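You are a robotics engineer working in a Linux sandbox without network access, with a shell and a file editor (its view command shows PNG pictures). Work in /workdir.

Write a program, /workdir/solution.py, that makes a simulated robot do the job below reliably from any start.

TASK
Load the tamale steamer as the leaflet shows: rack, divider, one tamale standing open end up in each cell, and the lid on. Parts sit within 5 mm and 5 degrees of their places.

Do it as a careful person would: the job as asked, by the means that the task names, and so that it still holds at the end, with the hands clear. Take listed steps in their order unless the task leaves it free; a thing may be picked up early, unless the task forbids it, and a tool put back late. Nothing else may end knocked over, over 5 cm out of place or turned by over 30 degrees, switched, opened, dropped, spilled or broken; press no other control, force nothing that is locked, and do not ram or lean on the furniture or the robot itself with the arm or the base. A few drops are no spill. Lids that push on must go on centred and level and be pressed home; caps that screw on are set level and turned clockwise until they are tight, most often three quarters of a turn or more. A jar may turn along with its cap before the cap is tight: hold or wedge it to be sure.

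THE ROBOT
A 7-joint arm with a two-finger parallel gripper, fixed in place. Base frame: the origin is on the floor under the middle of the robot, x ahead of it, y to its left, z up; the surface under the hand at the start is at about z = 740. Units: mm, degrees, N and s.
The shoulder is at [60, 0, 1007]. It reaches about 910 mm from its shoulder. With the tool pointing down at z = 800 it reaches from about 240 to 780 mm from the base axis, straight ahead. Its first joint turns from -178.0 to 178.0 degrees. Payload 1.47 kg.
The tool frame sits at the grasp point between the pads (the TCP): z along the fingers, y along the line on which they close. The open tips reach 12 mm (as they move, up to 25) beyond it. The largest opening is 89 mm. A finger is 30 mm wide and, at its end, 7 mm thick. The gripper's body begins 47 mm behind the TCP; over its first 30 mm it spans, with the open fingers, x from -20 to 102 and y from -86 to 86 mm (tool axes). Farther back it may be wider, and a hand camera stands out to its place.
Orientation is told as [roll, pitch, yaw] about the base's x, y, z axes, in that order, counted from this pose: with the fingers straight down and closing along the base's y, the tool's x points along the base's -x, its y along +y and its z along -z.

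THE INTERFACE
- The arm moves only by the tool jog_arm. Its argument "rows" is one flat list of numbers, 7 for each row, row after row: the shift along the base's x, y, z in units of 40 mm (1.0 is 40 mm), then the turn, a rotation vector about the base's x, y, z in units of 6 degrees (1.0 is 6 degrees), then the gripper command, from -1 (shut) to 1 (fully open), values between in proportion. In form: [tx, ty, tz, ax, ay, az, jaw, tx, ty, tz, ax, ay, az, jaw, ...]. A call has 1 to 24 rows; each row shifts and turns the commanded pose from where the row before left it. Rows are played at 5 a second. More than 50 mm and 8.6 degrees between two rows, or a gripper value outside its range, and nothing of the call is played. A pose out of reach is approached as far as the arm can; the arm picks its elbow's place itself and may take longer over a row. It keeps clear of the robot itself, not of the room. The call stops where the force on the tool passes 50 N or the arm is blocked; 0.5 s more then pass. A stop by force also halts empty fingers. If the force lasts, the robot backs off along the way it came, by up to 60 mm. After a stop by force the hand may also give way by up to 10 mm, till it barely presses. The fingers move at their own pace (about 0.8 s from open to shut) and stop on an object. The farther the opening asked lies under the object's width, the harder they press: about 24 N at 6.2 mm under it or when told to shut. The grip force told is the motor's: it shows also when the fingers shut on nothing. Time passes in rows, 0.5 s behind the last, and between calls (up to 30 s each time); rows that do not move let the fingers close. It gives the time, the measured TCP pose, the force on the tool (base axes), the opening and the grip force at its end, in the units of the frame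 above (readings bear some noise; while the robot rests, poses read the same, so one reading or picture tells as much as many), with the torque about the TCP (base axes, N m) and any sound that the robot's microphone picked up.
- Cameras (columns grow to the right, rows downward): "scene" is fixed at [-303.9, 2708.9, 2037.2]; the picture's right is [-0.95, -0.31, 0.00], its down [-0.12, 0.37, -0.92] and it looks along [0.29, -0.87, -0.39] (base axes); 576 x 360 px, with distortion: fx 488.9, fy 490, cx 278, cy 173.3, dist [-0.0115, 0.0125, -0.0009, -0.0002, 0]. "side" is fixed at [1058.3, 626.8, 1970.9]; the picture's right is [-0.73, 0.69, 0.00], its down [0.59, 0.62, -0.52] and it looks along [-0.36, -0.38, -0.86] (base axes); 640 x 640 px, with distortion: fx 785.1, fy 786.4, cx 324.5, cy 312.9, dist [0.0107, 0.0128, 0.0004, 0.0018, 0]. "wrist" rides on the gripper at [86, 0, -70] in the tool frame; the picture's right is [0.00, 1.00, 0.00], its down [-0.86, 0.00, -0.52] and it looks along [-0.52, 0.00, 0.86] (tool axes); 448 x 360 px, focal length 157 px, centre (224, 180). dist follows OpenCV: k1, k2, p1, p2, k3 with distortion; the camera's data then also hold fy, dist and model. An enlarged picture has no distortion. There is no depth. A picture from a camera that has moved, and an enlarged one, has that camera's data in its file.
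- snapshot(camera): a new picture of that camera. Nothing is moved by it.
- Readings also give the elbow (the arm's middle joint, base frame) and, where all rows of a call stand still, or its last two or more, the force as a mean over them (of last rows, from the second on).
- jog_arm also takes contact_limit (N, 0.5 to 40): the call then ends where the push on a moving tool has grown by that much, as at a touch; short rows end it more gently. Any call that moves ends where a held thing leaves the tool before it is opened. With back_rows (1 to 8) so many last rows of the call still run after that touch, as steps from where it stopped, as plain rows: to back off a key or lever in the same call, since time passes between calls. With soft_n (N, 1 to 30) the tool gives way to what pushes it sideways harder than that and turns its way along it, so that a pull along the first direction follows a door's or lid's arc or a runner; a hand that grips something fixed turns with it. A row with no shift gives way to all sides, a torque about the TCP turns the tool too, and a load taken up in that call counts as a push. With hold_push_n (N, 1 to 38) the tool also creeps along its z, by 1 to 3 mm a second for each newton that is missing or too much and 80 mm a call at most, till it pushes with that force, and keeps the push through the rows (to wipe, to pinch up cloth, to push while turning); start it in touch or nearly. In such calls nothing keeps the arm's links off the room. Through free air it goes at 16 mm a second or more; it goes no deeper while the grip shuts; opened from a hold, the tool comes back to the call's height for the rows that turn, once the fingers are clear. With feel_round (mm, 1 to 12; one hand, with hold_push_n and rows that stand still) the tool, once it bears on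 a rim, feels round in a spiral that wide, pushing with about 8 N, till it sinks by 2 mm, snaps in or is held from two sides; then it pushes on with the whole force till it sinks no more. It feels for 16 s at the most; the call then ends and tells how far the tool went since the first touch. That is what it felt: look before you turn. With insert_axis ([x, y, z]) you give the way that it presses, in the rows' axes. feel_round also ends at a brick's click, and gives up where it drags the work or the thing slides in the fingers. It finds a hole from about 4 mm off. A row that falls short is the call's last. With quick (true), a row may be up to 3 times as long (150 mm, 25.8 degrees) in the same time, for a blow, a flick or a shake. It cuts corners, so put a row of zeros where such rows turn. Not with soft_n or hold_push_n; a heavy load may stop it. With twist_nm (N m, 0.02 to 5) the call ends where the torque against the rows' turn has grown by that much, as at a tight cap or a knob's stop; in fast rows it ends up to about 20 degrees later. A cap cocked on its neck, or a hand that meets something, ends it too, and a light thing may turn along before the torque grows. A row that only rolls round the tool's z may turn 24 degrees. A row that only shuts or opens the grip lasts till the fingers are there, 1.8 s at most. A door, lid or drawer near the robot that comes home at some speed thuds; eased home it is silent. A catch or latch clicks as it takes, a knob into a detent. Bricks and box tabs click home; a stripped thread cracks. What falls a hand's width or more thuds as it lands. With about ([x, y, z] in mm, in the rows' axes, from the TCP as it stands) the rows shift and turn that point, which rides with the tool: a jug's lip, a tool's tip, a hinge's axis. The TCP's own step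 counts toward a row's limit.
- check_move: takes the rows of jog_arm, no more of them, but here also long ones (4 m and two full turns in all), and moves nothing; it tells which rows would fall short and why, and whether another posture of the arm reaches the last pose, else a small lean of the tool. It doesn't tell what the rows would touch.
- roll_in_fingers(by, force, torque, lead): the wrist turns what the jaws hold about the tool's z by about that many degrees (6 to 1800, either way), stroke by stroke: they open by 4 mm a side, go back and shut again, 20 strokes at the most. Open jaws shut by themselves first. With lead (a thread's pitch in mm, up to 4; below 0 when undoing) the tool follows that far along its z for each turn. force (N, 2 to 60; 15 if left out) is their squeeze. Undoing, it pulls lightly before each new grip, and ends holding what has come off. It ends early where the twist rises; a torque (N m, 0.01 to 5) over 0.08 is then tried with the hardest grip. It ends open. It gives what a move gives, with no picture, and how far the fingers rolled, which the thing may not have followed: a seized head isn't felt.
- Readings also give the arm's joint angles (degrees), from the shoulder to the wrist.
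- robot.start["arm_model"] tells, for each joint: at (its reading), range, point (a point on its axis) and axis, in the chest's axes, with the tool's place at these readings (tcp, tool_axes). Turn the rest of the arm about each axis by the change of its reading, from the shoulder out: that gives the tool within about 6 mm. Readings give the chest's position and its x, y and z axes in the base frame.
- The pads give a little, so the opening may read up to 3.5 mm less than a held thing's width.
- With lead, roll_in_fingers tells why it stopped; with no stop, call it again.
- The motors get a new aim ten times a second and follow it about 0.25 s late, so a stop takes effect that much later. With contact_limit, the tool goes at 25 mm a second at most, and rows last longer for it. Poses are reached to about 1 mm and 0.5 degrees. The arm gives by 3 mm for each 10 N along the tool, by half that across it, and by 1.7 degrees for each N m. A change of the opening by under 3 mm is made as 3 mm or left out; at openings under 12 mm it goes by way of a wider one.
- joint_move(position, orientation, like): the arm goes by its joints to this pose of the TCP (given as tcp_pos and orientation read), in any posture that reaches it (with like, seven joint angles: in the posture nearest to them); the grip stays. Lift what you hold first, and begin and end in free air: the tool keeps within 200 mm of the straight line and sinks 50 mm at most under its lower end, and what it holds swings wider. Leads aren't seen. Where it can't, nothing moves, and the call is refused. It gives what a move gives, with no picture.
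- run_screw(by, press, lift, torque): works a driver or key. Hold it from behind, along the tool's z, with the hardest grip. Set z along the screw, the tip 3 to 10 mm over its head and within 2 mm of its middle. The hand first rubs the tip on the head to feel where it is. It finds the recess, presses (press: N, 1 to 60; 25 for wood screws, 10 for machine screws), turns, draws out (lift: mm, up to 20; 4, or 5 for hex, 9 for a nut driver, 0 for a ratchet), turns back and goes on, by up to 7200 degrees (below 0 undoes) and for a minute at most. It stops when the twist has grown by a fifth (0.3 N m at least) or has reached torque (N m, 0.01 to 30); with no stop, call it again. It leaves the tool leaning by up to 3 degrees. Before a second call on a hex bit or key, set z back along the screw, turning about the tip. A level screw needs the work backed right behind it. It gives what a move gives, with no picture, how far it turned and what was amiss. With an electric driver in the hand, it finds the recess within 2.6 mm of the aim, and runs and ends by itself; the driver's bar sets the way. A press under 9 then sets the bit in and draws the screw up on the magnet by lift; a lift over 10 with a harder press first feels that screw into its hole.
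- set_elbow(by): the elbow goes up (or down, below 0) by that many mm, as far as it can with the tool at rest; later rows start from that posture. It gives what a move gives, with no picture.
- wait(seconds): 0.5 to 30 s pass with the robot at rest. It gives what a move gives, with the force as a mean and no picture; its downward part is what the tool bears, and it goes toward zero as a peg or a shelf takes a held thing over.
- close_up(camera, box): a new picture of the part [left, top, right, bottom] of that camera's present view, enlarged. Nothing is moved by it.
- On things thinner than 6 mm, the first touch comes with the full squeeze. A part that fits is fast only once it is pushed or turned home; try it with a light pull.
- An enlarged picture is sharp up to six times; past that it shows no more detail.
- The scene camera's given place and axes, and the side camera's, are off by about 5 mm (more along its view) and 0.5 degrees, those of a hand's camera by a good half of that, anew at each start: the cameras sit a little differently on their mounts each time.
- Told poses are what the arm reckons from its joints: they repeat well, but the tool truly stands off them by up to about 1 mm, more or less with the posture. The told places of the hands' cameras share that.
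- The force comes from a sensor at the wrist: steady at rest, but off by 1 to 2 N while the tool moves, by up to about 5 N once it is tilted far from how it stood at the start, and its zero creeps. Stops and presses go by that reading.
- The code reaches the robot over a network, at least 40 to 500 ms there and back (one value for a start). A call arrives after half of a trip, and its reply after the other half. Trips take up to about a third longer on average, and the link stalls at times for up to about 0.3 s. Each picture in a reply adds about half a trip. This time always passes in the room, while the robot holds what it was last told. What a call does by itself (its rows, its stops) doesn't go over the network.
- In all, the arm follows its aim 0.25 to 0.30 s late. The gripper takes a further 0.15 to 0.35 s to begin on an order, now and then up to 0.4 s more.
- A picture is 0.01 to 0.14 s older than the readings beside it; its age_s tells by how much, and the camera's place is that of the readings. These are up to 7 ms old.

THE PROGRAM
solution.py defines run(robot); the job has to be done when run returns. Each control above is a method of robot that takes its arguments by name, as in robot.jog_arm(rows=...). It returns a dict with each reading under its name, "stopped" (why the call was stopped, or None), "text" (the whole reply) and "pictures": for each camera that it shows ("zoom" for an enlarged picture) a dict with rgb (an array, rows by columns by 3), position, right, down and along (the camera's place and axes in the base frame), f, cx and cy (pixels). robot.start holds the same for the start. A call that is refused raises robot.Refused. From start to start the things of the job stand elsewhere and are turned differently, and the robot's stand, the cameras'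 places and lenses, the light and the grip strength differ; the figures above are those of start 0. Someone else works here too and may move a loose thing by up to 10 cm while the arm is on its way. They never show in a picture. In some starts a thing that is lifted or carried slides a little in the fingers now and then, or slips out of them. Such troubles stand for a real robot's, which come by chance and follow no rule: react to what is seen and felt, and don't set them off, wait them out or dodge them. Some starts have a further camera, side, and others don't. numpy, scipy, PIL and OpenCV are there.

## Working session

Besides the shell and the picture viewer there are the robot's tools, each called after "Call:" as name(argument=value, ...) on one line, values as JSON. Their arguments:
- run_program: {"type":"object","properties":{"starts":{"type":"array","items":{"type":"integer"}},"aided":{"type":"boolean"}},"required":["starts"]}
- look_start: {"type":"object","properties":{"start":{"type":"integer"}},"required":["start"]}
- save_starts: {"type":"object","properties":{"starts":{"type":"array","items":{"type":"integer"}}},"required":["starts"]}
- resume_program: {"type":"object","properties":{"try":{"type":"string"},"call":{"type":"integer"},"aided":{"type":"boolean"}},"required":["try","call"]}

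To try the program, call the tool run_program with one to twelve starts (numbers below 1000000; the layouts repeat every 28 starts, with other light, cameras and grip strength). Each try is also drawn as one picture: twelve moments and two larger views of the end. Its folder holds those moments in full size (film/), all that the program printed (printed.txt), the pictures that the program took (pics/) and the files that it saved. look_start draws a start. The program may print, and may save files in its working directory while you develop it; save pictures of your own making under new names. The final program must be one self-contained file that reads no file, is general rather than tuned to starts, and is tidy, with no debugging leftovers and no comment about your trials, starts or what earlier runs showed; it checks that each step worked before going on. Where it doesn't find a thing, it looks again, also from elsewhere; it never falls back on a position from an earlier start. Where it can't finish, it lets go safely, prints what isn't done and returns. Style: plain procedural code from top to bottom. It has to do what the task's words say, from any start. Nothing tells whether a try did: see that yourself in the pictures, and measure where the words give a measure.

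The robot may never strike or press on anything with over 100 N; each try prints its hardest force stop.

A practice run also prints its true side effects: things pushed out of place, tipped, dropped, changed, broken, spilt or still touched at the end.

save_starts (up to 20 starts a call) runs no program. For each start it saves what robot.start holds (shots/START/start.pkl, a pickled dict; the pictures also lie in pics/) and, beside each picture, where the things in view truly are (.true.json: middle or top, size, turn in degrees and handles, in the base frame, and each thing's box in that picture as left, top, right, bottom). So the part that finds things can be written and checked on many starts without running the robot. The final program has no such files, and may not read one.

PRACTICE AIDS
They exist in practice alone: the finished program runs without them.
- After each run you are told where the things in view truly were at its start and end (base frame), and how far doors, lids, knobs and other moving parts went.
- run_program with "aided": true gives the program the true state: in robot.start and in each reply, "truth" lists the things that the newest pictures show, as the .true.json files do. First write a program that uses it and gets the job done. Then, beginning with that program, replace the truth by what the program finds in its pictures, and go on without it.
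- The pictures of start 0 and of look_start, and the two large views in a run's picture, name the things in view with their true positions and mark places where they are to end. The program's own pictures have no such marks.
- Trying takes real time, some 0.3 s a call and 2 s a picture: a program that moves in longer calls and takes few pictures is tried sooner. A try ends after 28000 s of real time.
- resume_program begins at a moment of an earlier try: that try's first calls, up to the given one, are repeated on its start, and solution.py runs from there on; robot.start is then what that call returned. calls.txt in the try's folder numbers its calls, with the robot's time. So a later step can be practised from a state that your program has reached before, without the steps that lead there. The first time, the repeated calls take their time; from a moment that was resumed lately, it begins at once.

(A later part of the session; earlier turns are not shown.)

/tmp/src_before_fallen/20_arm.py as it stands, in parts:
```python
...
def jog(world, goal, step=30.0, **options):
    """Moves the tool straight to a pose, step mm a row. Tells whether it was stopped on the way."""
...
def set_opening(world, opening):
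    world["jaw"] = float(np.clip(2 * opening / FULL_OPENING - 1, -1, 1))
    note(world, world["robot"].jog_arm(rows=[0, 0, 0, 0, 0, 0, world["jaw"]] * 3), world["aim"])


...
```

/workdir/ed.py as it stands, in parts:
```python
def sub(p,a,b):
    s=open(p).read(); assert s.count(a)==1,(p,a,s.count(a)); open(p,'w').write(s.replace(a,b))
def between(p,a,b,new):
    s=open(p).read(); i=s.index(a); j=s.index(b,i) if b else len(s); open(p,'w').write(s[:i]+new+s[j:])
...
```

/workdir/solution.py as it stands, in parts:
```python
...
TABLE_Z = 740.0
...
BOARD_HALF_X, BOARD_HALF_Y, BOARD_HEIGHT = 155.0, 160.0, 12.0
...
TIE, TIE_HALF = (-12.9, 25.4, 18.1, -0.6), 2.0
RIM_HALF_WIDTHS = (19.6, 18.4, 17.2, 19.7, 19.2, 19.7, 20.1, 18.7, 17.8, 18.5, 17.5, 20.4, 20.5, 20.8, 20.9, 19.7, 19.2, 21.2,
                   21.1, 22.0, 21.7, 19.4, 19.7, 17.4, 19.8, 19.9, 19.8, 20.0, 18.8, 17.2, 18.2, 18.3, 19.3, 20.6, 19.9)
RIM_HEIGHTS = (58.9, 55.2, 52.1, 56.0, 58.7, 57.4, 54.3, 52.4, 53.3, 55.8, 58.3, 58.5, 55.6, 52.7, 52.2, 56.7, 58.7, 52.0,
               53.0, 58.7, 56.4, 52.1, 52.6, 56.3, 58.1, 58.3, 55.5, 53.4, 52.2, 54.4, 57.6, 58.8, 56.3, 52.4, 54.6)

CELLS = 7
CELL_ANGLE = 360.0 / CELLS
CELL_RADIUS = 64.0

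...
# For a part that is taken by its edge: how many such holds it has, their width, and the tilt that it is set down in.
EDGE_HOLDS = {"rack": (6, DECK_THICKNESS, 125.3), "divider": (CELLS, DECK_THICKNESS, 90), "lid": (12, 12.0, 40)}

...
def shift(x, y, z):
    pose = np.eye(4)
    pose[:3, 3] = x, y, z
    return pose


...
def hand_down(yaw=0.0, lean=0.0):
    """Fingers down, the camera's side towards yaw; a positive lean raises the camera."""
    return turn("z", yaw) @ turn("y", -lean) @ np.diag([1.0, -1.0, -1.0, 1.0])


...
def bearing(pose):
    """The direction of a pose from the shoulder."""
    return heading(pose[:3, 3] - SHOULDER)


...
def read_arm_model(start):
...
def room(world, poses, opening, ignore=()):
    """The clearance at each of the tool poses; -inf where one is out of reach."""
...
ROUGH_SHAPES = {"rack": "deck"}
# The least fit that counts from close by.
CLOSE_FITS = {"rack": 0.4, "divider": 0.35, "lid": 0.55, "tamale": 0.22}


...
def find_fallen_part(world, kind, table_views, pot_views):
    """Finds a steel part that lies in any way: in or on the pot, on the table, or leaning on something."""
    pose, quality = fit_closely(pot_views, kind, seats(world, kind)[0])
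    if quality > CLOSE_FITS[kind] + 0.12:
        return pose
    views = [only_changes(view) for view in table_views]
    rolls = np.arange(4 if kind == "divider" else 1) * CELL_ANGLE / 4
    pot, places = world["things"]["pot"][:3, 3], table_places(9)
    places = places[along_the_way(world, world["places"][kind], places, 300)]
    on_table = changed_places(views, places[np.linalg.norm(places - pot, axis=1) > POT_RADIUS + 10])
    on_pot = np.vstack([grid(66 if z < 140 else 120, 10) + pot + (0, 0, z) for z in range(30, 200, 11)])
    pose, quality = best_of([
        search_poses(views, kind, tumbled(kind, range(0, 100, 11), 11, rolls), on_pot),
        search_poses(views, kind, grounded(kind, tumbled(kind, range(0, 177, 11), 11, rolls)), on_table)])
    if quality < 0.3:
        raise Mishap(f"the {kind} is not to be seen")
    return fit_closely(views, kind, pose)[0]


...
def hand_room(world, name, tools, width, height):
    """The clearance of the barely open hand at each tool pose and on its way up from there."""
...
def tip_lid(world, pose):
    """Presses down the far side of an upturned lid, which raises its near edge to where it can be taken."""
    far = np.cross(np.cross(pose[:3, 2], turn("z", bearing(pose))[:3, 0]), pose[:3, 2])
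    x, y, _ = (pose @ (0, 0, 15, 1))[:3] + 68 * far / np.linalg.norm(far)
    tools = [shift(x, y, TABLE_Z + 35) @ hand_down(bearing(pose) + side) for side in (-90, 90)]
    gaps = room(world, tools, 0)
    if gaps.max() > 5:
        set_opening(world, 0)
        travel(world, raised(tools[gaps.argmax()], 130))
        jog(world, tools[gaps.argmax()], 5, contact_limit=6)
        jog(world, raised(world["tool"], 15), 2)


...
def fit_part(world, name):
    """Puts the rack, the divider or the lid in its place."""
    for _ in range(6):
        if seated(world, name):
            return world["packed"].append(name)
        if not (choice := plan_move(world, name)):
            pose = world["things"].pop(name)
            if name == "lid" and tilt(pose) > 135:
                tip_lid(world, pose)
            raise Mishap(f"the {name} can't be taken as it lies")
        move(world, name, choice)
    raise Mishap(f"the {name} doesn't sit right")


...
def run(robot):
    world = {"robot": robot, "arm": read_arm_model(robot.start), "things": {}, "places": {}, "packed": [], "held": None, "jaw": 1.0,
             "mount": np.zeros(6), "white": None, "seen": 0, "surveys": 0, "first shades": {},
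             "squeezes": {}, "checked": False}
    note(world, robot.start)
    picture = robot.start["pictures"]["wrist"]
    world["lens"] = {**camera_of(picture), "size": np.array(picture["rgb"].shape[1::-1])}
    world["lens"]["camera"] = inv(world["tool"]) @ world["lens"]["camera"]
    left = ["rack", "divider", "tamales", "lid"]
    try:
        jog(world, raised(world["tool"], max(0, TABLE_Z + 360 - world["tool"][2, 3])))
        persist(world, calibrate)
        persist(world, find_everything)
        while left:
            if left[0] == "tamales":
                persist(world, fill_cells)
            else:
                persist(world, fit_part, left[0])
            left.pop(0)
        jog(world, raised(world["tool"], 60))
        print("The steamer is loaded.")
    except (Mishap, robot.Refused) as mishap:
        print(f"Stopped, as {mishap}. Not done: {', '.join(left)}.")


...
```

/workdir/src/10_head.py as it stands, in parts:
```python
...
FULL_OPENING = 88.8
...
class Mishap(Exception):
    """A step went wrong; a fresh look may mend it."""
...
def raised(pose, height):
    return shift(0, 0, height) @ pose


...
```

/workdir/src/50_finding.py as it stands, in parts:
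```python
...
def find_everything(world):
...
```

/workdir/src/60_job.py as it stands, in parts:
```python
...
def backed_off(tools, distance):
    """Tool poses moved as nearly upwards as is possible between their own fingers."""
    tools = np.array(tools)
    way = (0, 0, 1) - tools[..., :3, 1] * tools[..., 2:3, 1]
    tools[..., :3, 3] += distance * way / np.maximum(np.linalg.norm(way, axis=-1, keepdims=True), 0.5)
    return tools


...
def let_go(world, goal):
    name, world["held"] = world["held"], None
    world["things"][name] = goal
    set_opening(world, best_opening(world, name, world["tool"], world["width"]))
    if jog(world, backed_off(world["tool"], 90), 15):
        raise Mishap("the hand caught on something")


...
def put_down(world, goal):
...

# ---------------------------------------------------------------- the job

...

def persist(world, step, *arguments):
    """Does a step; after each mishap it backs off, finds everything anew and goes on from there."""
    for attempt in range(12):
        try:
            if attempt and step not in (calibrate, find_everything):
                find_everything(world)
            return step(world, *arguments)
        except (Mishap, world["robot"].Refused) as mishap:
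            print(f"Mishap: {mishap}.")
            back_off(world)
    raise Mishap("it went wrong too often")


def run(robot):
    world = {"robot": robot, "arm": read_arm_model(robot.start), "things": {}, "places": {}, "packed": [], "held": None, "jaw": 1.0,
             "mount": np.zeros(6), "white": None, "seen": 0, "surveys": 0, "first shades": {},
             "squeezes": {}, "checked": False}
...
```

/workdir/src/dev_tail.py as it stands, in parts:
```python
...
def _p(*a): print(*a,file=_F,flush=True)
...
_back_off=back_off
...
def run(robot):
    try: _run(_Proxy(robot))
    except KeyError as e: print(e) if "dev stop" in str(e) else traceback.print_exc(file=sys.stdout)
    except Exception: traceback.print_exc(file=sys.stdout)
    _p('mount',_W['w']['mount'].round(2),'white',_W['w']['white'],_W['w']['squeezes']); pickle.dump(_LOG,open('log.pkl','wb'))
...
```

```bash
cd /workdir; cat src/30_shapes.py src/40_vision.py; cat src/dev_tail.py src/dev_drop.py mk.sh ed.py
```

```text
# ---------------------------------------------------------------- outlines
# An outline is a stack of short pieces (n x 2 x 3) in the thing's own frame, as seen from an eye.

def loop(points):
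    return np.stack([points, np.roll(points, -1, 0)], 1)


def line(start, end, count):
    points = np.linspace(start, end, count + 1)
    return np.stack([points[:-1], points[1:]], 1)


def rod(start, end, radius, eye, count):
    """The two edges of a round bar."""
    axis = np.subtract(end, start) / np.linalg.norm(np.subtract(end, start))
    across = np.cross(axis, eye - start)
    distance = np.linalg.norm(across)
    if distance < 2 * radius:
        return np.zeros((0, 2, 3))
    near = radius / distance
    return np.vstack([line(start, end, count)
                      + near * (near * np.cross(across, axis) + side * np.sqrt(1 - near ** 2) * across)
                      for side in (-1, 1)])


def pot_outline(eye):
    parts = [loop(circle(radius, POT_HEIGHT, 72)) for radius in (POT_RADIUS, POT_BORE)]
    for side in (-1, 1):
        bar = [(side * HANDLE_REACH, y, HANDLE_HEIGHT) for y in (-20, 20)]
        parts.append(rod(*bar, HANDLE_RADIUS, eye, 6))
        for y in (-1, 1):
            arm = [(side * x, y * half, HANDLE_HEIGHT) for x, half in ((102, 32.5), (118, 28.6))]
            parts.append(rod(*arm, HANDLE_RADIUS, eye, 4))
    return np.vstack(parts)


def rack_holes():
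    return np.vstack([circle(radius, RACK_DECK, count) for radius, count in RACK_HOLE_RINGS])


def crossing(pieces, eye, axis, level):
    """Where the sight line of each piece passes through a plane; NaN if it doesn't."""
    middles = pieces.mean(1)
    share = (level - middles[:, axis]) / (eye[axis] - middles[:, axis] + 1e-9)
    return middles + np.where((share > 0) & (share < 1), share, np.nan)[:, None] * (eye - middles)


def deck_outline(eye):
    """The rack without its holes, which looks the same however it is turned about its post."""
    post = rod((0, 0, 45), (0, 0, RACK_HEIGHT - 12), POST_RADIUS, eye, 10)
    hidden = np.hypot(*crossing(post, eye, 2, RACK_DECK)[:, :2].T) < RACK_RADIUS
    return np.vstack([loop(circle(RACK_RADIUS, RACK_DECK - DECK_THICKNESS * (eye[2] < RACK_DECK), 60)), post[~hidden]])


def rack_outline(eye):
    """From above, the rack shows its holes; from the side or from below, its legs."""
    if eye[2] - RACK_DECK > 0.3 * np.linalg.norm(eye):
        spokes = circle(RACK_HOLE_RADIUS, 0, 3)
        hole = np.stack([spokes + np.cross([0, 0, side * 0.1], spokes) for side in (-1, 1)], 1)
        return np.vstack([deck_outline(eye), (rack_holes()[:, None, None] + hole).reshape(-1, 2, 3)])
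    legs = np.vstack([rod(foot, foot + (0, 0, 19), LEG_RADIUS, eye, 5) for foot in circle(LEG_RING, 2, 6)])
    hidden = np.hypot(*crossing(legs, eye, 2, RACK_DECK)[:, :2].T) < RACK_RADIUS
    return np.vstack([deck_outline(eye), legs[~hidden]])


def divider_outline(eye):
    end, vanes = TUBE_HEIGHT * (eye[2] > 0), turned(np.eye(4), np.arange(CELLS) * CELL_ANGLE)
    parts = [loop(circle(radius, end, 16)) for radius in (TUBE_RADIUS, TUBE_BORE)]
    parts.append(rod((0, 0, VANE_HEIGHT + 5), (0, 0, TUBE_HEIGHT - 5), TUBE_RADIUS, eye, 4))
    for y in (-VANE_HALF, VANE_HALF):
        edges = [line((22, y, z), (VANE_RADIUS - 4, y, z), 7) for z in (0, VANE_HEIGHT)]
        edges.append(line((VANE_RADIUS, y, 5), (VANE_RADIUS, y, VANE_HEIGHT - 5), 4))
        parts += [apply(vane, np.vstack(edges)) for vane in vanes]
    pieces = np.vstack(parts)
    for vane in vanes:
        x, _, z = crossing(pieces @ vane[:3, :3], eye @ vane[:3, :3], 1, 0).T
        pieces = pieces[~((x > 0) & (x < VANE_RADIUS) & (z > 0) & (z < VANE_HEIGHT))]
    return pieces


def lid_outline(eye):
    if eye[2] < 0:
        return np.vstack([loop(circle(LID_RADIUS, LIP_DEPTH, 60)), loop(circle(LIP_RADIUS, 0, 30))])
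    return np.vstack([loop(circle(LID_RADIUS, LID_EDGE, 60)), loop(circle(KNOB_RADIUS, KNOB_EDGE, 30))])


def board_outline(eye):
    corners = np.array([(1, 1, 1), (-1, 1, 1), (-1, -1, 1), (1, -1, 1)]) * (BOARD_HALF_X, BOARD_HALF_Y, BOARD_HEIGHT - 2)
    return np.vstack([line(start, end, 20) for start, end in loop(corners)])


def leaflet_outline(eye):
    foot = np.array([(0, -LEAFLET_HALF_WIDTH, 0), (0, LEAFLET_HALF_WIDTH, 0)])
    return np.vstack([line(*foot, 30), *(line(end, end + (LEAFLET_DEPTH, 0, LEAFLET_HEIGHT), 15) for end in foot)])


def oval(z, half_width, half_thickness, y=0.0):
    return circle(1, z, 36) * (half_width, half_thickness, 1) + (0, y, 0)


def tamale_outline(eye):
    """The husk's silhouette, the tie round it and the frayed rim. z runs to the open end and x along the width."""
    husk = np.vstack([oval(*section) for section in HUSK_SECTIONS])
    view = Rotation.align_vectors([[0, 0, 1]], [-eye])[0].apply(husk - eye)
    hull = loop(husk[ConvexHull(view[:, :2] / view[:, 2:]).vertices])
    hull = hull[hull[:, :, 2].min(1) < husk[-1, 2]]
    parts = [line(start, end, 1 + int(np.linalg.norm(end - start) / 4)) for start, end in hull]
    ties = [loop(oval(TIE[0] + z, *TIE[1:])) for z in (-TIE_HALF, TIE_HALF)]
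    rim = apply(turn("z", 90), circle(1, 0, len(RIM_HEIGHTS))) * np.outer(RIM_HALF_WIDTHS, (1, 0.672, 0))
    rim[:, 2] = RIM_HEIGHTS
    rims = [loop(rim * (width, thickness, 1)) for width, thickness in ((1.03, 1.045), (0.97, 0.955))]
    for pieces in ties + rims:
        sight = (eye - pieces[:, 0]) / np.linalg.norm(eye)
        outward = pieces[:, 0, :2] * (1, 2)
        facing = (outward * sight[:, :2]).sum(1) > 0.1 * np.linalg.norm(outward, axis=1)
        parts.append(pieces[facing | (pieces[:, 0, 2] > 0) & (sight[:, 2] > 0.15)])
    return np.vstack(parts)


OUTLINES = {"pot": pot_outline, "deck": deck_outline, "rack": rack_outline, "divider": divider_outline,
            "lid": lid_outline, "board": board_outline, "leaflet": leaflet_outline, "tamale": tamale_outline}


# ---------------------------------------------------------------- pictures

def camera_of(picture):
    camera = shift(*picture["position"])
    axes = np.transpose([picture[axis] for axis in ("right", "down", "along")])
    camera[:3, :3] = Rotation.from_matrix(axes).as_matrix()
    return {"camera": camera, "f": picture["f"], "centre": picture["cx"] + 1j * picture["cy"]}


def project(view, points):
    """Pixels, as complex numbers, of points in the base frame."""
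    local = (points - view["camera"][:3, 3]) @ view["camera"][:3, :3]
    return view["centre"] + view["f"] * (local[..., 0] + 1j * local[..., 1]) / np.maximum(local[..., 2], 1)


def point_at(view, pixel, z):
    """The point at height z that a pixel looks at."""
    slope = (pixel - view["centre"]) / view["f"]
    ray, eye = view["camera"][:3, :3] @ (slope.real, slope.imag, 1), view["camera"][:3, 3]
    return eye + ray * (z - eye[2]) / min(ray[2], -1e-3)


def sample(image, pixels):
    """The image's values at the pixels; zero outside it."""
    flat = pixels.reshape(-1, pixels.shape[-1])
    maps = flat.real.astype(np.float32), flat.imag.astype(np.float32)
    return cv2.remap(image, *maps, cv2.INTER_LINEAR).reshape(pixels.shape + image.shape[2:])


def cover(view, points, margin=2):
    """An image that is 1 within the hull of the points, widened by margin pixels, and 0 elsewhere."""
    pixels = project(view, points.reshape(-1, 3))
    corners = np.column_stack([pixels.real, pixels.imag]).round().clip(-2e4, 2e4).astype(np.int32)
    image = cv2.fillConvexPoly(np.zeros_like(view["free"]), cv2.convexHull(corners), 1)
    return cv2.dilate(image, np.ones((2 * margin + 1, 2 * margin + 1)))


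def masked(view, keep):
    return {**view, "free": view["free"] * keep, "layers": {}}


def read_view(world, picture):
    """Prepares a wrist picture: its camera, its edges, its yellowness and the part that the hand leaves free."""
    view = camera_of(picture)
    view["camera"] = nudge(view["camera"], world["mount"])
    rgb = picture["rgb"].astype(np.float32)
    shades = view["shades"] = cv2.GaussianBlur(np.log(rgb + 25), (0, 0), 1.0)
    slopes = (cv2.Scharr(shades, -1, 1, 0) + 1j * cv2.Scharr(shades, -1, 0, 1)) / 32
    power, doubled = (np.abs(slopes) ** 2).mean(2), (slopes ** 2).mean(2)
    view["floor"] = 6 * np.percentile(power, 25) + 5e-5
    view["slopes"] = np.dstack([power, doubled.real, doubled.imag]).astype(np.float32)
    view["edges"] = (view["slopes"][..., 1:] / (power + view["floor"])[..., None]).astype(np.float32)
    red, green, blue = np.moveaxis(cv2.GaussianBlur(np.log(rgb + 10), (0, 0), 1.2), 2, 0)
    view["yellow"] = green - blue - 0.6 * np.abs(red - green)
    view["free"] = np.pad(np.ones(np.subtract(power.shape, 10), np.float32), 5)
    tip, half = tip_reach(world["opening"]), world["opening"] / 2
    for side in (-1, 1):
        for levels in (((tip, half, half + 8), (tip - 12, half, half + 14), (tip - 40, half, half + 17)),
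                       ((tip - 40, half, half + 20), (-60, 15, 85))):
            corners = np.array([(x, side * y, z) for x in (-16, 16) for z, *ys in levels for y in ys])
            view = masked(view, 1 - cover(view, apply(world["tool"], corners)))
    return view


def only_changes(view):
    """The view without the edges that the first picture from the same place had, too."""
    before, kernel = view["first shades"], np.ones((5, 5), np.uint8)
    shades = view["shades"] - np.median(view["shades"] - before, (0, 1))
    change = np.maximum(shades - cv2.dilate(before, kernel), cv2.erode(before, kernel) - shades).max(2)
    changed = cv2.morphologyEx((change > 0.12).astype(np.float32), cv2.MORPH_OPEN, kernel[:3, :3])
    return {**view, "edges": view["edges"] * cv2.dilate(changed, kernel)[..., None], "layers": {}}


def close_up(world, box):
    reply = world["robot"].close_up(camera="wrist", box=[int(round(edge)) for edge in box])
    return read_view(world, reply["pictures"]["zoom"])


def photograph(world, kind, pose, margin=14):
    """An enlarged wrist picture of a thing."""
    lens = {**world["lens"], "camera": world["tool"] @ world["lens"]["camera"]}
    pixels, size = project(lens, outline(lens, kind, pose)).ravel(), world["lens"]["size"]
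    pixels = np.column_stack([pixels.real, pixels.imag]).clip(0, size)
    low, high = pixels.min(0) - margin, pixels.max(0) + margin
    extent = size * np.clip(((high - low) / size).max(), 1 / 5, 1)
    corner = np.clip((low + high - extent) / 2, 0, size - extent)
    return close_up(world, [*corner, *(corner + extent)])


# ---------------------------------------------------------------- fitting outlines to pictures

def outline(view, kind, pose):
    """A thing's outline in the base frame, as the view's camera sees it."""
    return apply(pose, OUTLINES[kind]((inv(pose) @ view["camera"][:, 3])[:3]))


def pieces_in_view(view, pieces):
    """The middle pixel and the unit normal of each piece."""
    ends = project(view, pieces)
    way = ends[..., 1] - ends[..., 0]
    return ends.mean(-1), 1j * way / (np.abs(way) + 1e-6)


def agreement(view, pieces, offsets, blur):
    """For each offset of the pieces, the sum of the edge evidence along them and how many of them show."""
    if blur not in view["layers"]:
        edges = cv2.GaussianBlur(view["edges"], (0, 0), blur) if blur else view["edges"]
        view["layers"][blur] = np.dstack([edges * view["free"][..., None], view["free"]])
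    axes, eye = view["camera"][:3, :3], view["camera"][:3, 3]
    middles, ways = [(part @ axes).T.astype(np.float32) for part in (pieces.mean(1) - eye, pieces[:, 1] - pieces[:, 0])]
    sums = []
    for first in range(0, len(offsets), 300):
        x, y, z = middles[:, None] + (offsets[first:first + 300] @ axes).T.astype(np.float32)[..., None]
        x, y = x / np.maximum(z, 1), y / np.maximum(z, 1)
        values = cv2.remap(view["layers"][blur], x * float(view["f"]) + float(view["centre"].real),
                           y * float(view["f"]) + float(view["centre"].imag), cv2.INTER_LINEAR)
        u, v = ways[0] - x * ways[2], ways[1] - y * ways[2]
        evidence = (values[..., 0] * (v * v - u * u) - 2 * values[..., 1] * u * v) / (u * u + v * v + 1e-9)
        sums.append([evidence.sum(1), values[..., 2].sum(1)])
    return np.hstack(sums)


def match(views, kind, pose, offsets=np.zeros((1, 3)), blur=0.0, most=400, from_above=False):
    """How well a thing's outline fits the views, from 0 to 1, at each offset from a pose."""
    sums, count = 0, 0
    for view in views:
        pieces = outline({"camera": raised(pose, 1e4)} if from_above else view, kind, pose)
        pieces = pieces[np.linspace(0, len(pieces) - 1, min(most, len(pieces))).astype(int)]
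        sums, count = sums + agreement(view, pieces, offsets, blur), max(count, len(pieces))
    return sums[0] / (sums[1] + 0.25 * count)


def edge_offsets(view, middles, normals, reach):
    """How many pixels along its normal each piece has its likeliest edge, and that edge's weight."""
    steps = np.linspace(-reach - 0.5, reach + 0.5, int(4 * reach) + 3)
    pixels = middles[:, None] + steps * normals[:, None]
    power, real, imag = np.moveaxis(sample(view["slopes"], pixels), -1, 0)
    aligned = real * (normals ** 2).real[:, None] + imag * (normals ** 2).imag[:, None]
    strength = np.sqrt(np.maximum(power + aligned, 0))
    before, middle, after = strength[:, :-2], strength[:, 1:-1], strength[:, 2:]
    weight = np.maximum(aligned / (power + 2 * view["floor"]), 0) ** 2 * (sample(view["free"], pixels) > 0.99)
    weight = weight[:, 1:-1] * (middle > before) * (middle >= after) * np.exp(-(steps[1:-1] / reach) ** 2)
    peaks = steps[1:-1] + (steps[1] - steps[0]) * (after - before) / (2 * np.maximum(2 * middle - before - after, 1e-9))
    best = np.arange(len(weight)), weight.argmax(1)
    return peaks[best] * (weight[best] > 0), weight[best]


def refine(views, kind, pose, play, reaches=(6, 4, 3, 3, 2, 2, 1.5, 1.5)):
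    """Draws a thing's outline onto the nearest edges. play tells how far each of nudge's six steps may be off."""
    gone = np.zeros(6)
    for reach in reaches:
        curvature, pull = 10 * np.eye(6), -10 * gone
        for view in views:
            pieces = outline(view, kind, pose)
            middles, normals = pieces_in_view(view, pieces)
            offsets, weights = edge_offsets(view, middles, normals, reach)
            changes = np.array([nudge(pose, step) @ inv(pose) for step in np.diag([0, *play])[:, 1:] / 100])
            moved = project(view, apply(changes, pieces.mean(1)))
            rates = (100 * (moved[1:] - moved[0]) / (normals + 1e-9)).real
            curvature, pull = curvature + rates * weights @ rates.T, pull + rates @ (weights * offsets)
        step = np.linalg.solve(curvature, pull)
        gone, pose = gone + step, nudge(pose, step * play)
    return pose


def best_of(fits):
    return max(fits, key=lambda fit: fit[1])


def best_fit(views, kind, guesses, offsets, play, keep=3, blur=2.0):
    """Tries each guess at each offset and refines the best few. Returns the best pose and how well it fits."""
    scores = np.array([match(views, kind, guess, offsets, blur, 130) for guess in guesses])
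    fits = [refine(views, kind, shift(*offsets[scores[k].argmax()]) @ guesses[k], play)
            for k in np.argsort(-scores.max(1))[:keep]]
    qualities = [match(views, kind, fit)[0] for fit in fits]
    return fits[np.argmax(qualities)], max(qualities)




# ======================================================== development logging (not part of the final program)
import pickle, time, sys, traceback
_LOG=[]; _F=open('trace.txt','w'); _W={}
def _p(*a): print(*a,file=_F,flush=True)
def _truth(truth):
    out={}; k=0
    for t in truth or []:
        x,y,z=t['centre']; yaw=t['yaw']; n=t['name'].split()[-1]; f=t['foot_top_z'][0]
        if n=='tamale': out[f'tamale {k}']=upright(x,y,z,yaw)@turn('x',-t['tilt']); k+=1
        elif t['tilt']>8 and n in('rack','divider','lid'): out[n]=upright(x,y,z,yaw)@turn('x',-t['tilt'])@shift(0,0,-t['size'][2]/2)
        elif n=='divider': out[n]=upright(x,y,f,yaw+180)@shift(-4.35,0,0)
        elif n in('pot','rack','lid'): out[n]=upright(x,y,f,yaw)
    return out
class _Proxy:
    def __init__(s,r): s.r=r; s.start=r.start; s.Refused=r.Refused; s.n=0; s.truth=None
    def __getattr__(s,name):
        def call(**k):
            s.n+=1
            try: r=getattr(s.r,name)(**k)
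            except s.Refused as e: _p(s.n,name,'REFUSED',e); raise
            w=_W['w']; who=sys._getframe(1); chain=[]
            while who and len(chain)<3:
                if who.f_code.co_name not in('<lambda>','call','_wrapped','close_up','photograph'): chain.append(who.f_code.co_name)
                who=who.f_back
            if name=='close_up':
                s.truth=r.get('truth'); _LOG.append(dict(n=s.n,tag='<'.join(chain),pic=r['pictures']['zoom'],tool=w['tool'],w=w['opening'],truth=s.truth,held=w['held'],grip=w.get('grip'),things=dict(w['things']),mount=w['mount'],white=w['white'],packed=list(w['packed']),fits=[]))
                _p(s.n,'PIC',len(_LOG)-1,_LOG[-1]['tag'])
            else:
                _p(s.n,f"{r['time_s']:.1f}",'<'.join(chain),r['tcp_pos'],r['orientation'],'F',r['wrist_force'],'w',r['grip_width'],r['finger_force'],f"cmd {(w['jaw']+1)*44.4:.1f}",'q',np.round(r['joint angles']).astype(int).tolist(),(r['stopped'] or '')[:60],*[l for l in r['text'].split('\n') if any(x in l for x in('heard','leant','slid'))])
            return r
        return call
_best_fit=best_fit
def best_fit(views,kind,*a,**k):
    t0=time.process_time(); pose,q=_best_fit(views,kind,*a,**k); who=sys._getframe(1).f_code.co_name; s=''
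    T=[v for n,v in _truth(_W['w']['robot'].truth).items() if kind_of(n)==kind.replace('deck','rack')]
    if T:
        t=min(T,key=lambda v:np.linalg.norm(v[:3,3]-pose[:3,3])); ax=2 if tilt(t)>45 else 0
        per={'divider':CELL_ANGLE,'lid':1e-3}.get(kind,180 if ax==0 else 360)
        s=f"err {np.round(pose[:3,3]-t[:3,3],1).tolist()} yaw {wrap(heading(pose[:,ax])-heading(t[:,ax]),per):.1f} tilt {tilt(pose):.1f}/{tilt(t):.0f}"
    if who=='fit_closely' and 'search_poses' in (sys._getframe(3).f_code.co_name,sys._getframe(4).f_code.co_name): pass
    elif who not in('search_poses','<genexpr>') and (who!='sweep_table' or (q>.35 and kind not in('board','leaflet'))): _p('    fit',who,kind,f'q {q:.2f}',np.round(pose[:3,3],1).tolist(),s,f'{time.process_time()-t0:.1f}s')
    if _LOG: _LOG[-1]['fits'].append((who,kind,pose,q))
    return pose,q
_plan_move=plan_move
def plan_move(world,name):
    t0=time.process_time(); c=_plan_move(world,name)
    _p('    plan',name,c and (np.round(c[1][:3,3]).tolist(),'tilt',round(tilt(c[1])),'lean',round(180-tilt(c[0]))),f'{time.process_time()-t0:.1f}s'); return c
_note=note
def note(world,reply,aim=None): _W['w']=world; return _note(world,reply,aim)
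_back_off=back_off
def back_off(world): _p('MISHAP',sys.exc_info()[1]); return _back_off(world)
_run=run
def run(robot):
    try: _run(_Proxy(robot))
    except KeyError as e: print(e) if "dev stop" in str(e) else traceback.print_exc(file=sys.stdout)
    except Exception: traceback.print_exc(file=sys.stdout)
    _p('mount',_W['w']['mount'].round(2),'white',_W['w']['white'],_W['w']['squeezes']); pickle.dump(_LOG,open('log.pkl','wb'))
_fit_part=fit_part
def fit_part(world,name):
    if name=='lid':
        T=_truth(world['robot'].truth); W={'things':T}
        for n,p in T.items():
            if n in('pot','lid') or 'pot' not in T: continue
            if n=='rack' or n=='divider': s=min(seats(W,n),key=lambda s:mismatch(p,s)[1]); m=mismatch(p,s)
            else:
                s=min(seats(W,'tamale'),key=lambda s:sum(mismatch(p,s))); m=(mismatch(p,s)[0],wrap(heading(p[:,0])-heading(s[:,0]),180),tilt(p))
            _p('TRUE',n,np.round(m,1).tolist())
    return _fit_part(world,name)
_search=search_poses
def search_poses(views,kind,g,p):
    pose,q=_search(views,kind,g,p); _p('    search',kind,len(g),f'q {q:.2f}',np.round(pose[:3,3]).tolist(),'tilt',round(tilt(pose)),'truth',[(t['centre'],t['tilt']) for t in _W['w']['robot'].truth or [] if t['name'].endswith(kind)]); return pose,q

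_come=come_alongside
def come_alongside(world,tool):
    _come(world,tool); kind=kind_of(world['held']); order=['rack','divider','tamale','lid']
    D=_W.setdefault('drops',list(DROPS[int(world['things']['pot'][0,3]*977)%len(DROPS)] if isinstance(DROPS[0],list) else DROPS))
    D[:]=[d for d in D if order.index(d[0])>=order.index(kind)]
    if not D and STOP(world): _p('STOP'); raise KeyError('dev stop')
    if D and D[0][0]==kind and sum(seated(world,n) for n in tamales(world))>=(D[0][2:] or [0])[0]:
        d=D.pop(0)[1]; d=np.random.uniform(*d) if isinstance(d,tuple) else d
        c=world['things']['pot'][:2,3]; g=world['aim'].copy(); u=g[:2,3]-c; g[:2,3]=c+u/np.linalg.norm(u)*d
        jog(world,g,30); _p('DROP',kind,round(d)); print('DROP',kind,round(d)); world['held']=None; set_opening(world,world['width']+8); set_opening(world,world['width']+8); raise Mishap('dropped')
#!/bin/bash
cd /workdir; cat src/[0-9]*.py ${1:+$@} > solution.py; python3 -m py_compile solution.py && wc -l solution.py
def sub(p,a,b):
    s=open(p).read(); assert s.count(a)==1,(p,a,s.count(a)); open(p,'w').write(s.replace(a,b))
def between(p,a,b,new):
    s=open(p).read(); i=s.index(a); j=s.index(b,i) if b else len(s); open(p,'w').write(s[:i]+new+s[j:])
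H,A,S,VI,F,J=['src/'+n+'.py' for n in('10_head','20_arm','30_shapes','40_vision','50_finding','60_job')]
```

```bash
cd /workdir; cat > /tmp/e.py <<'EOF'
exec(open('ed.py').read())
sub(F,'''# The least fit that counts from close by.
CLOSE_FITS = {"rack": 0.4, "divider": 0.35, "lid": 0.55, "tamale": 0.22}
''','''# The least fit that counts from close by, and the least that shows a fallen part to have landed in its place.
CLOSE_FITS = {"rack": 0.4, "divider": 0.35, "lid": 0.42, "tamale": 0.22}
LANDED_FITS = {"rack": 0.52, "divider": 0.47, "lid": 0.67}
''')
sub(F,'quality > CLOSE_FITS[kind] + 0.12','quality > LANDED_FITS[kind]')
sub(J,'''    tools = [shift(x, y, TABLE_Z + 35) @ hand_down(bearing(pose) + side) for side in (-90, 90)]
    gaps = room(world, tools, 0)
''','''    tools = np.array([shift(x, y, TABLE_Z + 35) @ hand_down(bearing(pose) + side) for side in (-90, 90, -45, 45, 0)])
    gaps = np.minimum(hand_room(world, "lid", tools, 0, 130), 30)
''')
sub(H,'"lid": (12, 12.0, 40)','"lid": (12, 12.0, 50)')
between(H,'RIM_HALF_WIDTHS','CELLS = 7','''RIM_HALF_WIDTHS = (19.6, 18.4, 17.2, 19.7, 19.2, 19.7, 20.1, 18.7, 17.8, 18.5, 17.5, 20.4,
                   20.5, 20.8, 20.9, 19.7, 19.2, 21.2, 21.1, 22.0, 21.7, 19.4, 19.7, 17.4,
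                   19.8, 19.9, 19.8, 20.0, 18.8, 17.2, 18.2, 18.3, 19.3, 20.6, 19.9)
RIM_HEIGHTS = (58.9, 55.2, 52.1, 56.0, 58.7, 57.4, 54.3, 52.4, 53.3, 55.8, 58.3, 58.5,
               55.6, 52.7, 52.2, 56.7, 58.7, 52.0, 53.0, 58.7, 56.4, 52.1, 52.6, 56.3,
               58.1, 58.3, 55.5, 53.4, 52.2, 54.4, 57.6, 58.8, 56.3, 52.4, 54.6)

''')
sub(S,'''    corners = np.array([(1, 1, 1), (-1, 1, 1), (-1, -1, 1), (1, -1, 1)]) * (BOARD_HALF_X, BOARD_HALF_Y, BOARD_HEIGHT - 2)
''','''    corners = np.array([(x * BOARD_HALF_X, y * BOARD_HALF_Y, BOARD_HEIGHT - 2)
                        for x, y in ((1, 1), (-1, 1), (-1, -1), (1, -1))])
''')
sub(J,'''            return world["packed"].append(name)
''','''            world["packed"].append(name)
            return
''')
sub(J,'''    world = {"robot": robot, "arm": read_arm_model(robot.start), "things": {}, "places": {}, "packed": [], "held": None, "jaw": 1.0,
             "mount": np.zeros(6), "white": None, "seen": 0, "surveys": 0, "first shades": {},
             "squeezes": {}, "checked": False}
''','''    world = {"robot": robot, "arm": read_arm_model(robot.start), "held": None, "jaw": 1.0, "squeezes": {},
             "things": {}, "places": {}, "packed": [], "seen": 0, "checked": False,
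             "mount": np.zeros(6), "white": None, "surveys": 0, "first shades": {}}
''')
EOF
python3 /tmp/e.py; ./mk.sh; awk 'length>120{print FILENAME": "FNR}' solution.py; python3 - <<'EOF'
import ast,re
s=open('/workdir/solution.py').read()
t=ast.parse(s)
names=[]
for n in t.body:
    if isinstance(n,ast.FunctionDef): names.append(n.name)
    elif isinstance(n,ast.Assign):
        for x in ast.walk(n.targets[0]):
            if isinstance(x,ast.Name): names.append(x.id)
for n in names:
    if len(re.findall(r'\b'+n+r'\b',s))<2: print('unused',n)
EOF
python3 -m pyflakes solution.py 2>&1 | head; tail -c 300 solution.py | cat -A | tail -5; ls runs 2>/dev/null | tail -3; ls
```

```text
1478 solution.py
unused run
python3.13: No module named pyflakes
            left.pop(0)$
        jog(world, raised(world["tool"], 60))$
        print("The steamer is loaded.")$
    except (Mishap, robot.Refused) as mishap:$
        print(f"Stopped, as {mishap}. Not done: {', '.join(left)}.")$
027_start64
027_start68
027_start69
__pycache__
cases.pkl
cases.py
clr.py
dev.py
ed.py
exp.py
fit_tamale.py
kin.py
lib0.py
m2.py
m3.py
m4.py
meas.py
mk.sh
pics
pm.py
runs
shots
solution.py
src
src_old
start0
te.sh
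tm.sh
tq.sh
tr.sh
viz
```

```bash
cd /workdir; cat > /tmp/e.py <<'EOF'
exec(open('ed.py').read())
between(J,'def back_off(world):','# ---------------------------------------------------------------- the job','''def give_back(world):
    """Returns what is held to where it came from or, failing that, sets it down on what is below."""
    try:
        jog(world, raised(world["tool"], 15), 15)
        put_down(world, world["home"])
    except (Mishap, world["robot"].Refused):
        if world["held"]:
            jog(world, raised(world["tool"], -250), 5, contact_limit=4)
            let_go(world, world["tool"] @ world["grip"])


def back_off(world):
    """Empties the hand and takes it clear of everything."""
    if world["held"]:
        give_back(world)
    jog(world, backed_off(world["tool"], np.clip(TABLE_Z + 260 - world["tool"][2, 3], 0, 150)), 20)
    set_opening(world, FULL_OPENING)


''')
between(J,'def persist(','def run(robot)','''def persist(world, step, *arguments):
    """Does a step; after each mishap it backs off, finds everything anew and goes on from there."""
    for attempt in range(12):
        try:
            if attempt:
                back_off(world)
                if step not in (calibrate, find_everything):
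                    find_everything(world)
            return step(world, *arguments)
        except (Mishap, world["robot"].Refused) as mishap:
            print(f"Mishap: {mishap}.")
    back_off(world)
    raise Mishap("it went wrong too often")


''')
sub('src/dev_tail.py','''_back_off=back_off
def back_off(world): _p('MISHAP',sys.exc_info()[1]); return _back_off(world)
''','''import builtins
def print(*a,**k):
    if str(a[0]).startswith('Mishap'): _p('MISHAP',a[0][8:])
    builtins.print(*a,**k)
''')
EOF
python3 /tmp/e.py; cat runs/01[5-9]*/printed.txt runs/02[0-3]*/printed.txt 2>/dev/null | sort | uniq -c | sort -rn | head -20; ls runs | tr '\n' ' '
```

```text
     28 Mishap: the rack is not where it should be.
     18 Mishap: the rack is not in the fingers as it should be.
     18 Mishap: dropped.
     16 The steamer is loaded.
     15 Mishap: the tamale slipped out of the fingers.
     11 Mishap: the divider is not where it should be.
     11 Mishap: it found no way there; nothing moved.
     10 Mishap: the rack can't be taken as it lies.
     10 Mishap: no tamale is left that can be taken.
      9 Stopped, as it went wrong too often. Not done: rack, divider, tamales, lid.
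      6 Mishap: the rack slipped out of the fingers.
      4 Mishap: the pot is not where it was.
      3 Mishap: the tamale is not where it should be.
      3 Mishap: the tamale has moved.
      3 Mishap: the fingers touched something on their way to the tamale.
      2 solution.py:1350: UserWarning: Gimbal lock detected. Setting third angle to zero since it is not possible to uniquely determine all angles.
      2 grip_width: 44.9
      2 chest position: [0.1, 0.1, 1007.0]
      2 Mishap: the rack is not to be seen.
      2 Mishap: the lid slipped out of the fingers.
002_start1 003_start8 004_start8 005_start8 006_start8 007_start8 008_start8 009_start1 009_start8 010_start2 011_start0 011_start10 011_start11 011_start12 011_start13 011_start3 011_start30 011_start4 011_start5 011_start6 011_start7 011_start9 012_start0 013_start1 013_start3 014_start12 014_start2 014_start4 014_start5 015_start4 015_start6 015_start7 015_start9 016_start2 016_start4 016_start7 016_start9 017_start4 018_start10 018_start3 018_start4 018_start9 019_start28 019_start34 019_start35 019_start40 020_start29 020_start30 020_start31 020_start32 020_start36 020_start37 020_start38 020_start39 021_start38 022_start38 023_start32 023_start34 023_start35 023_start38 024_start56 024_start57 024_start58 024_start59 024_start60 024_start61 024_start62 024_start63 025_start57 025_start58 025_start59 025_start61 025_start63 025_start64 025_start65 025_start66 026_start57 026_start61 026_start64 026_start67 026_start68 027_start57 027_start64 027_start68 027_start69 
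```

```bash
cd /workdir; cat > /tmp/d.py <<'EOF'

DROPS=[('tamale',(85,110),1),('tamale',(35,85),4)]
STOP=lambda w:False
EOF
./mk.sh src/dev_tail.py /tmp/d.py src/dev_drop.py
```

```text
1574 solution.py
```

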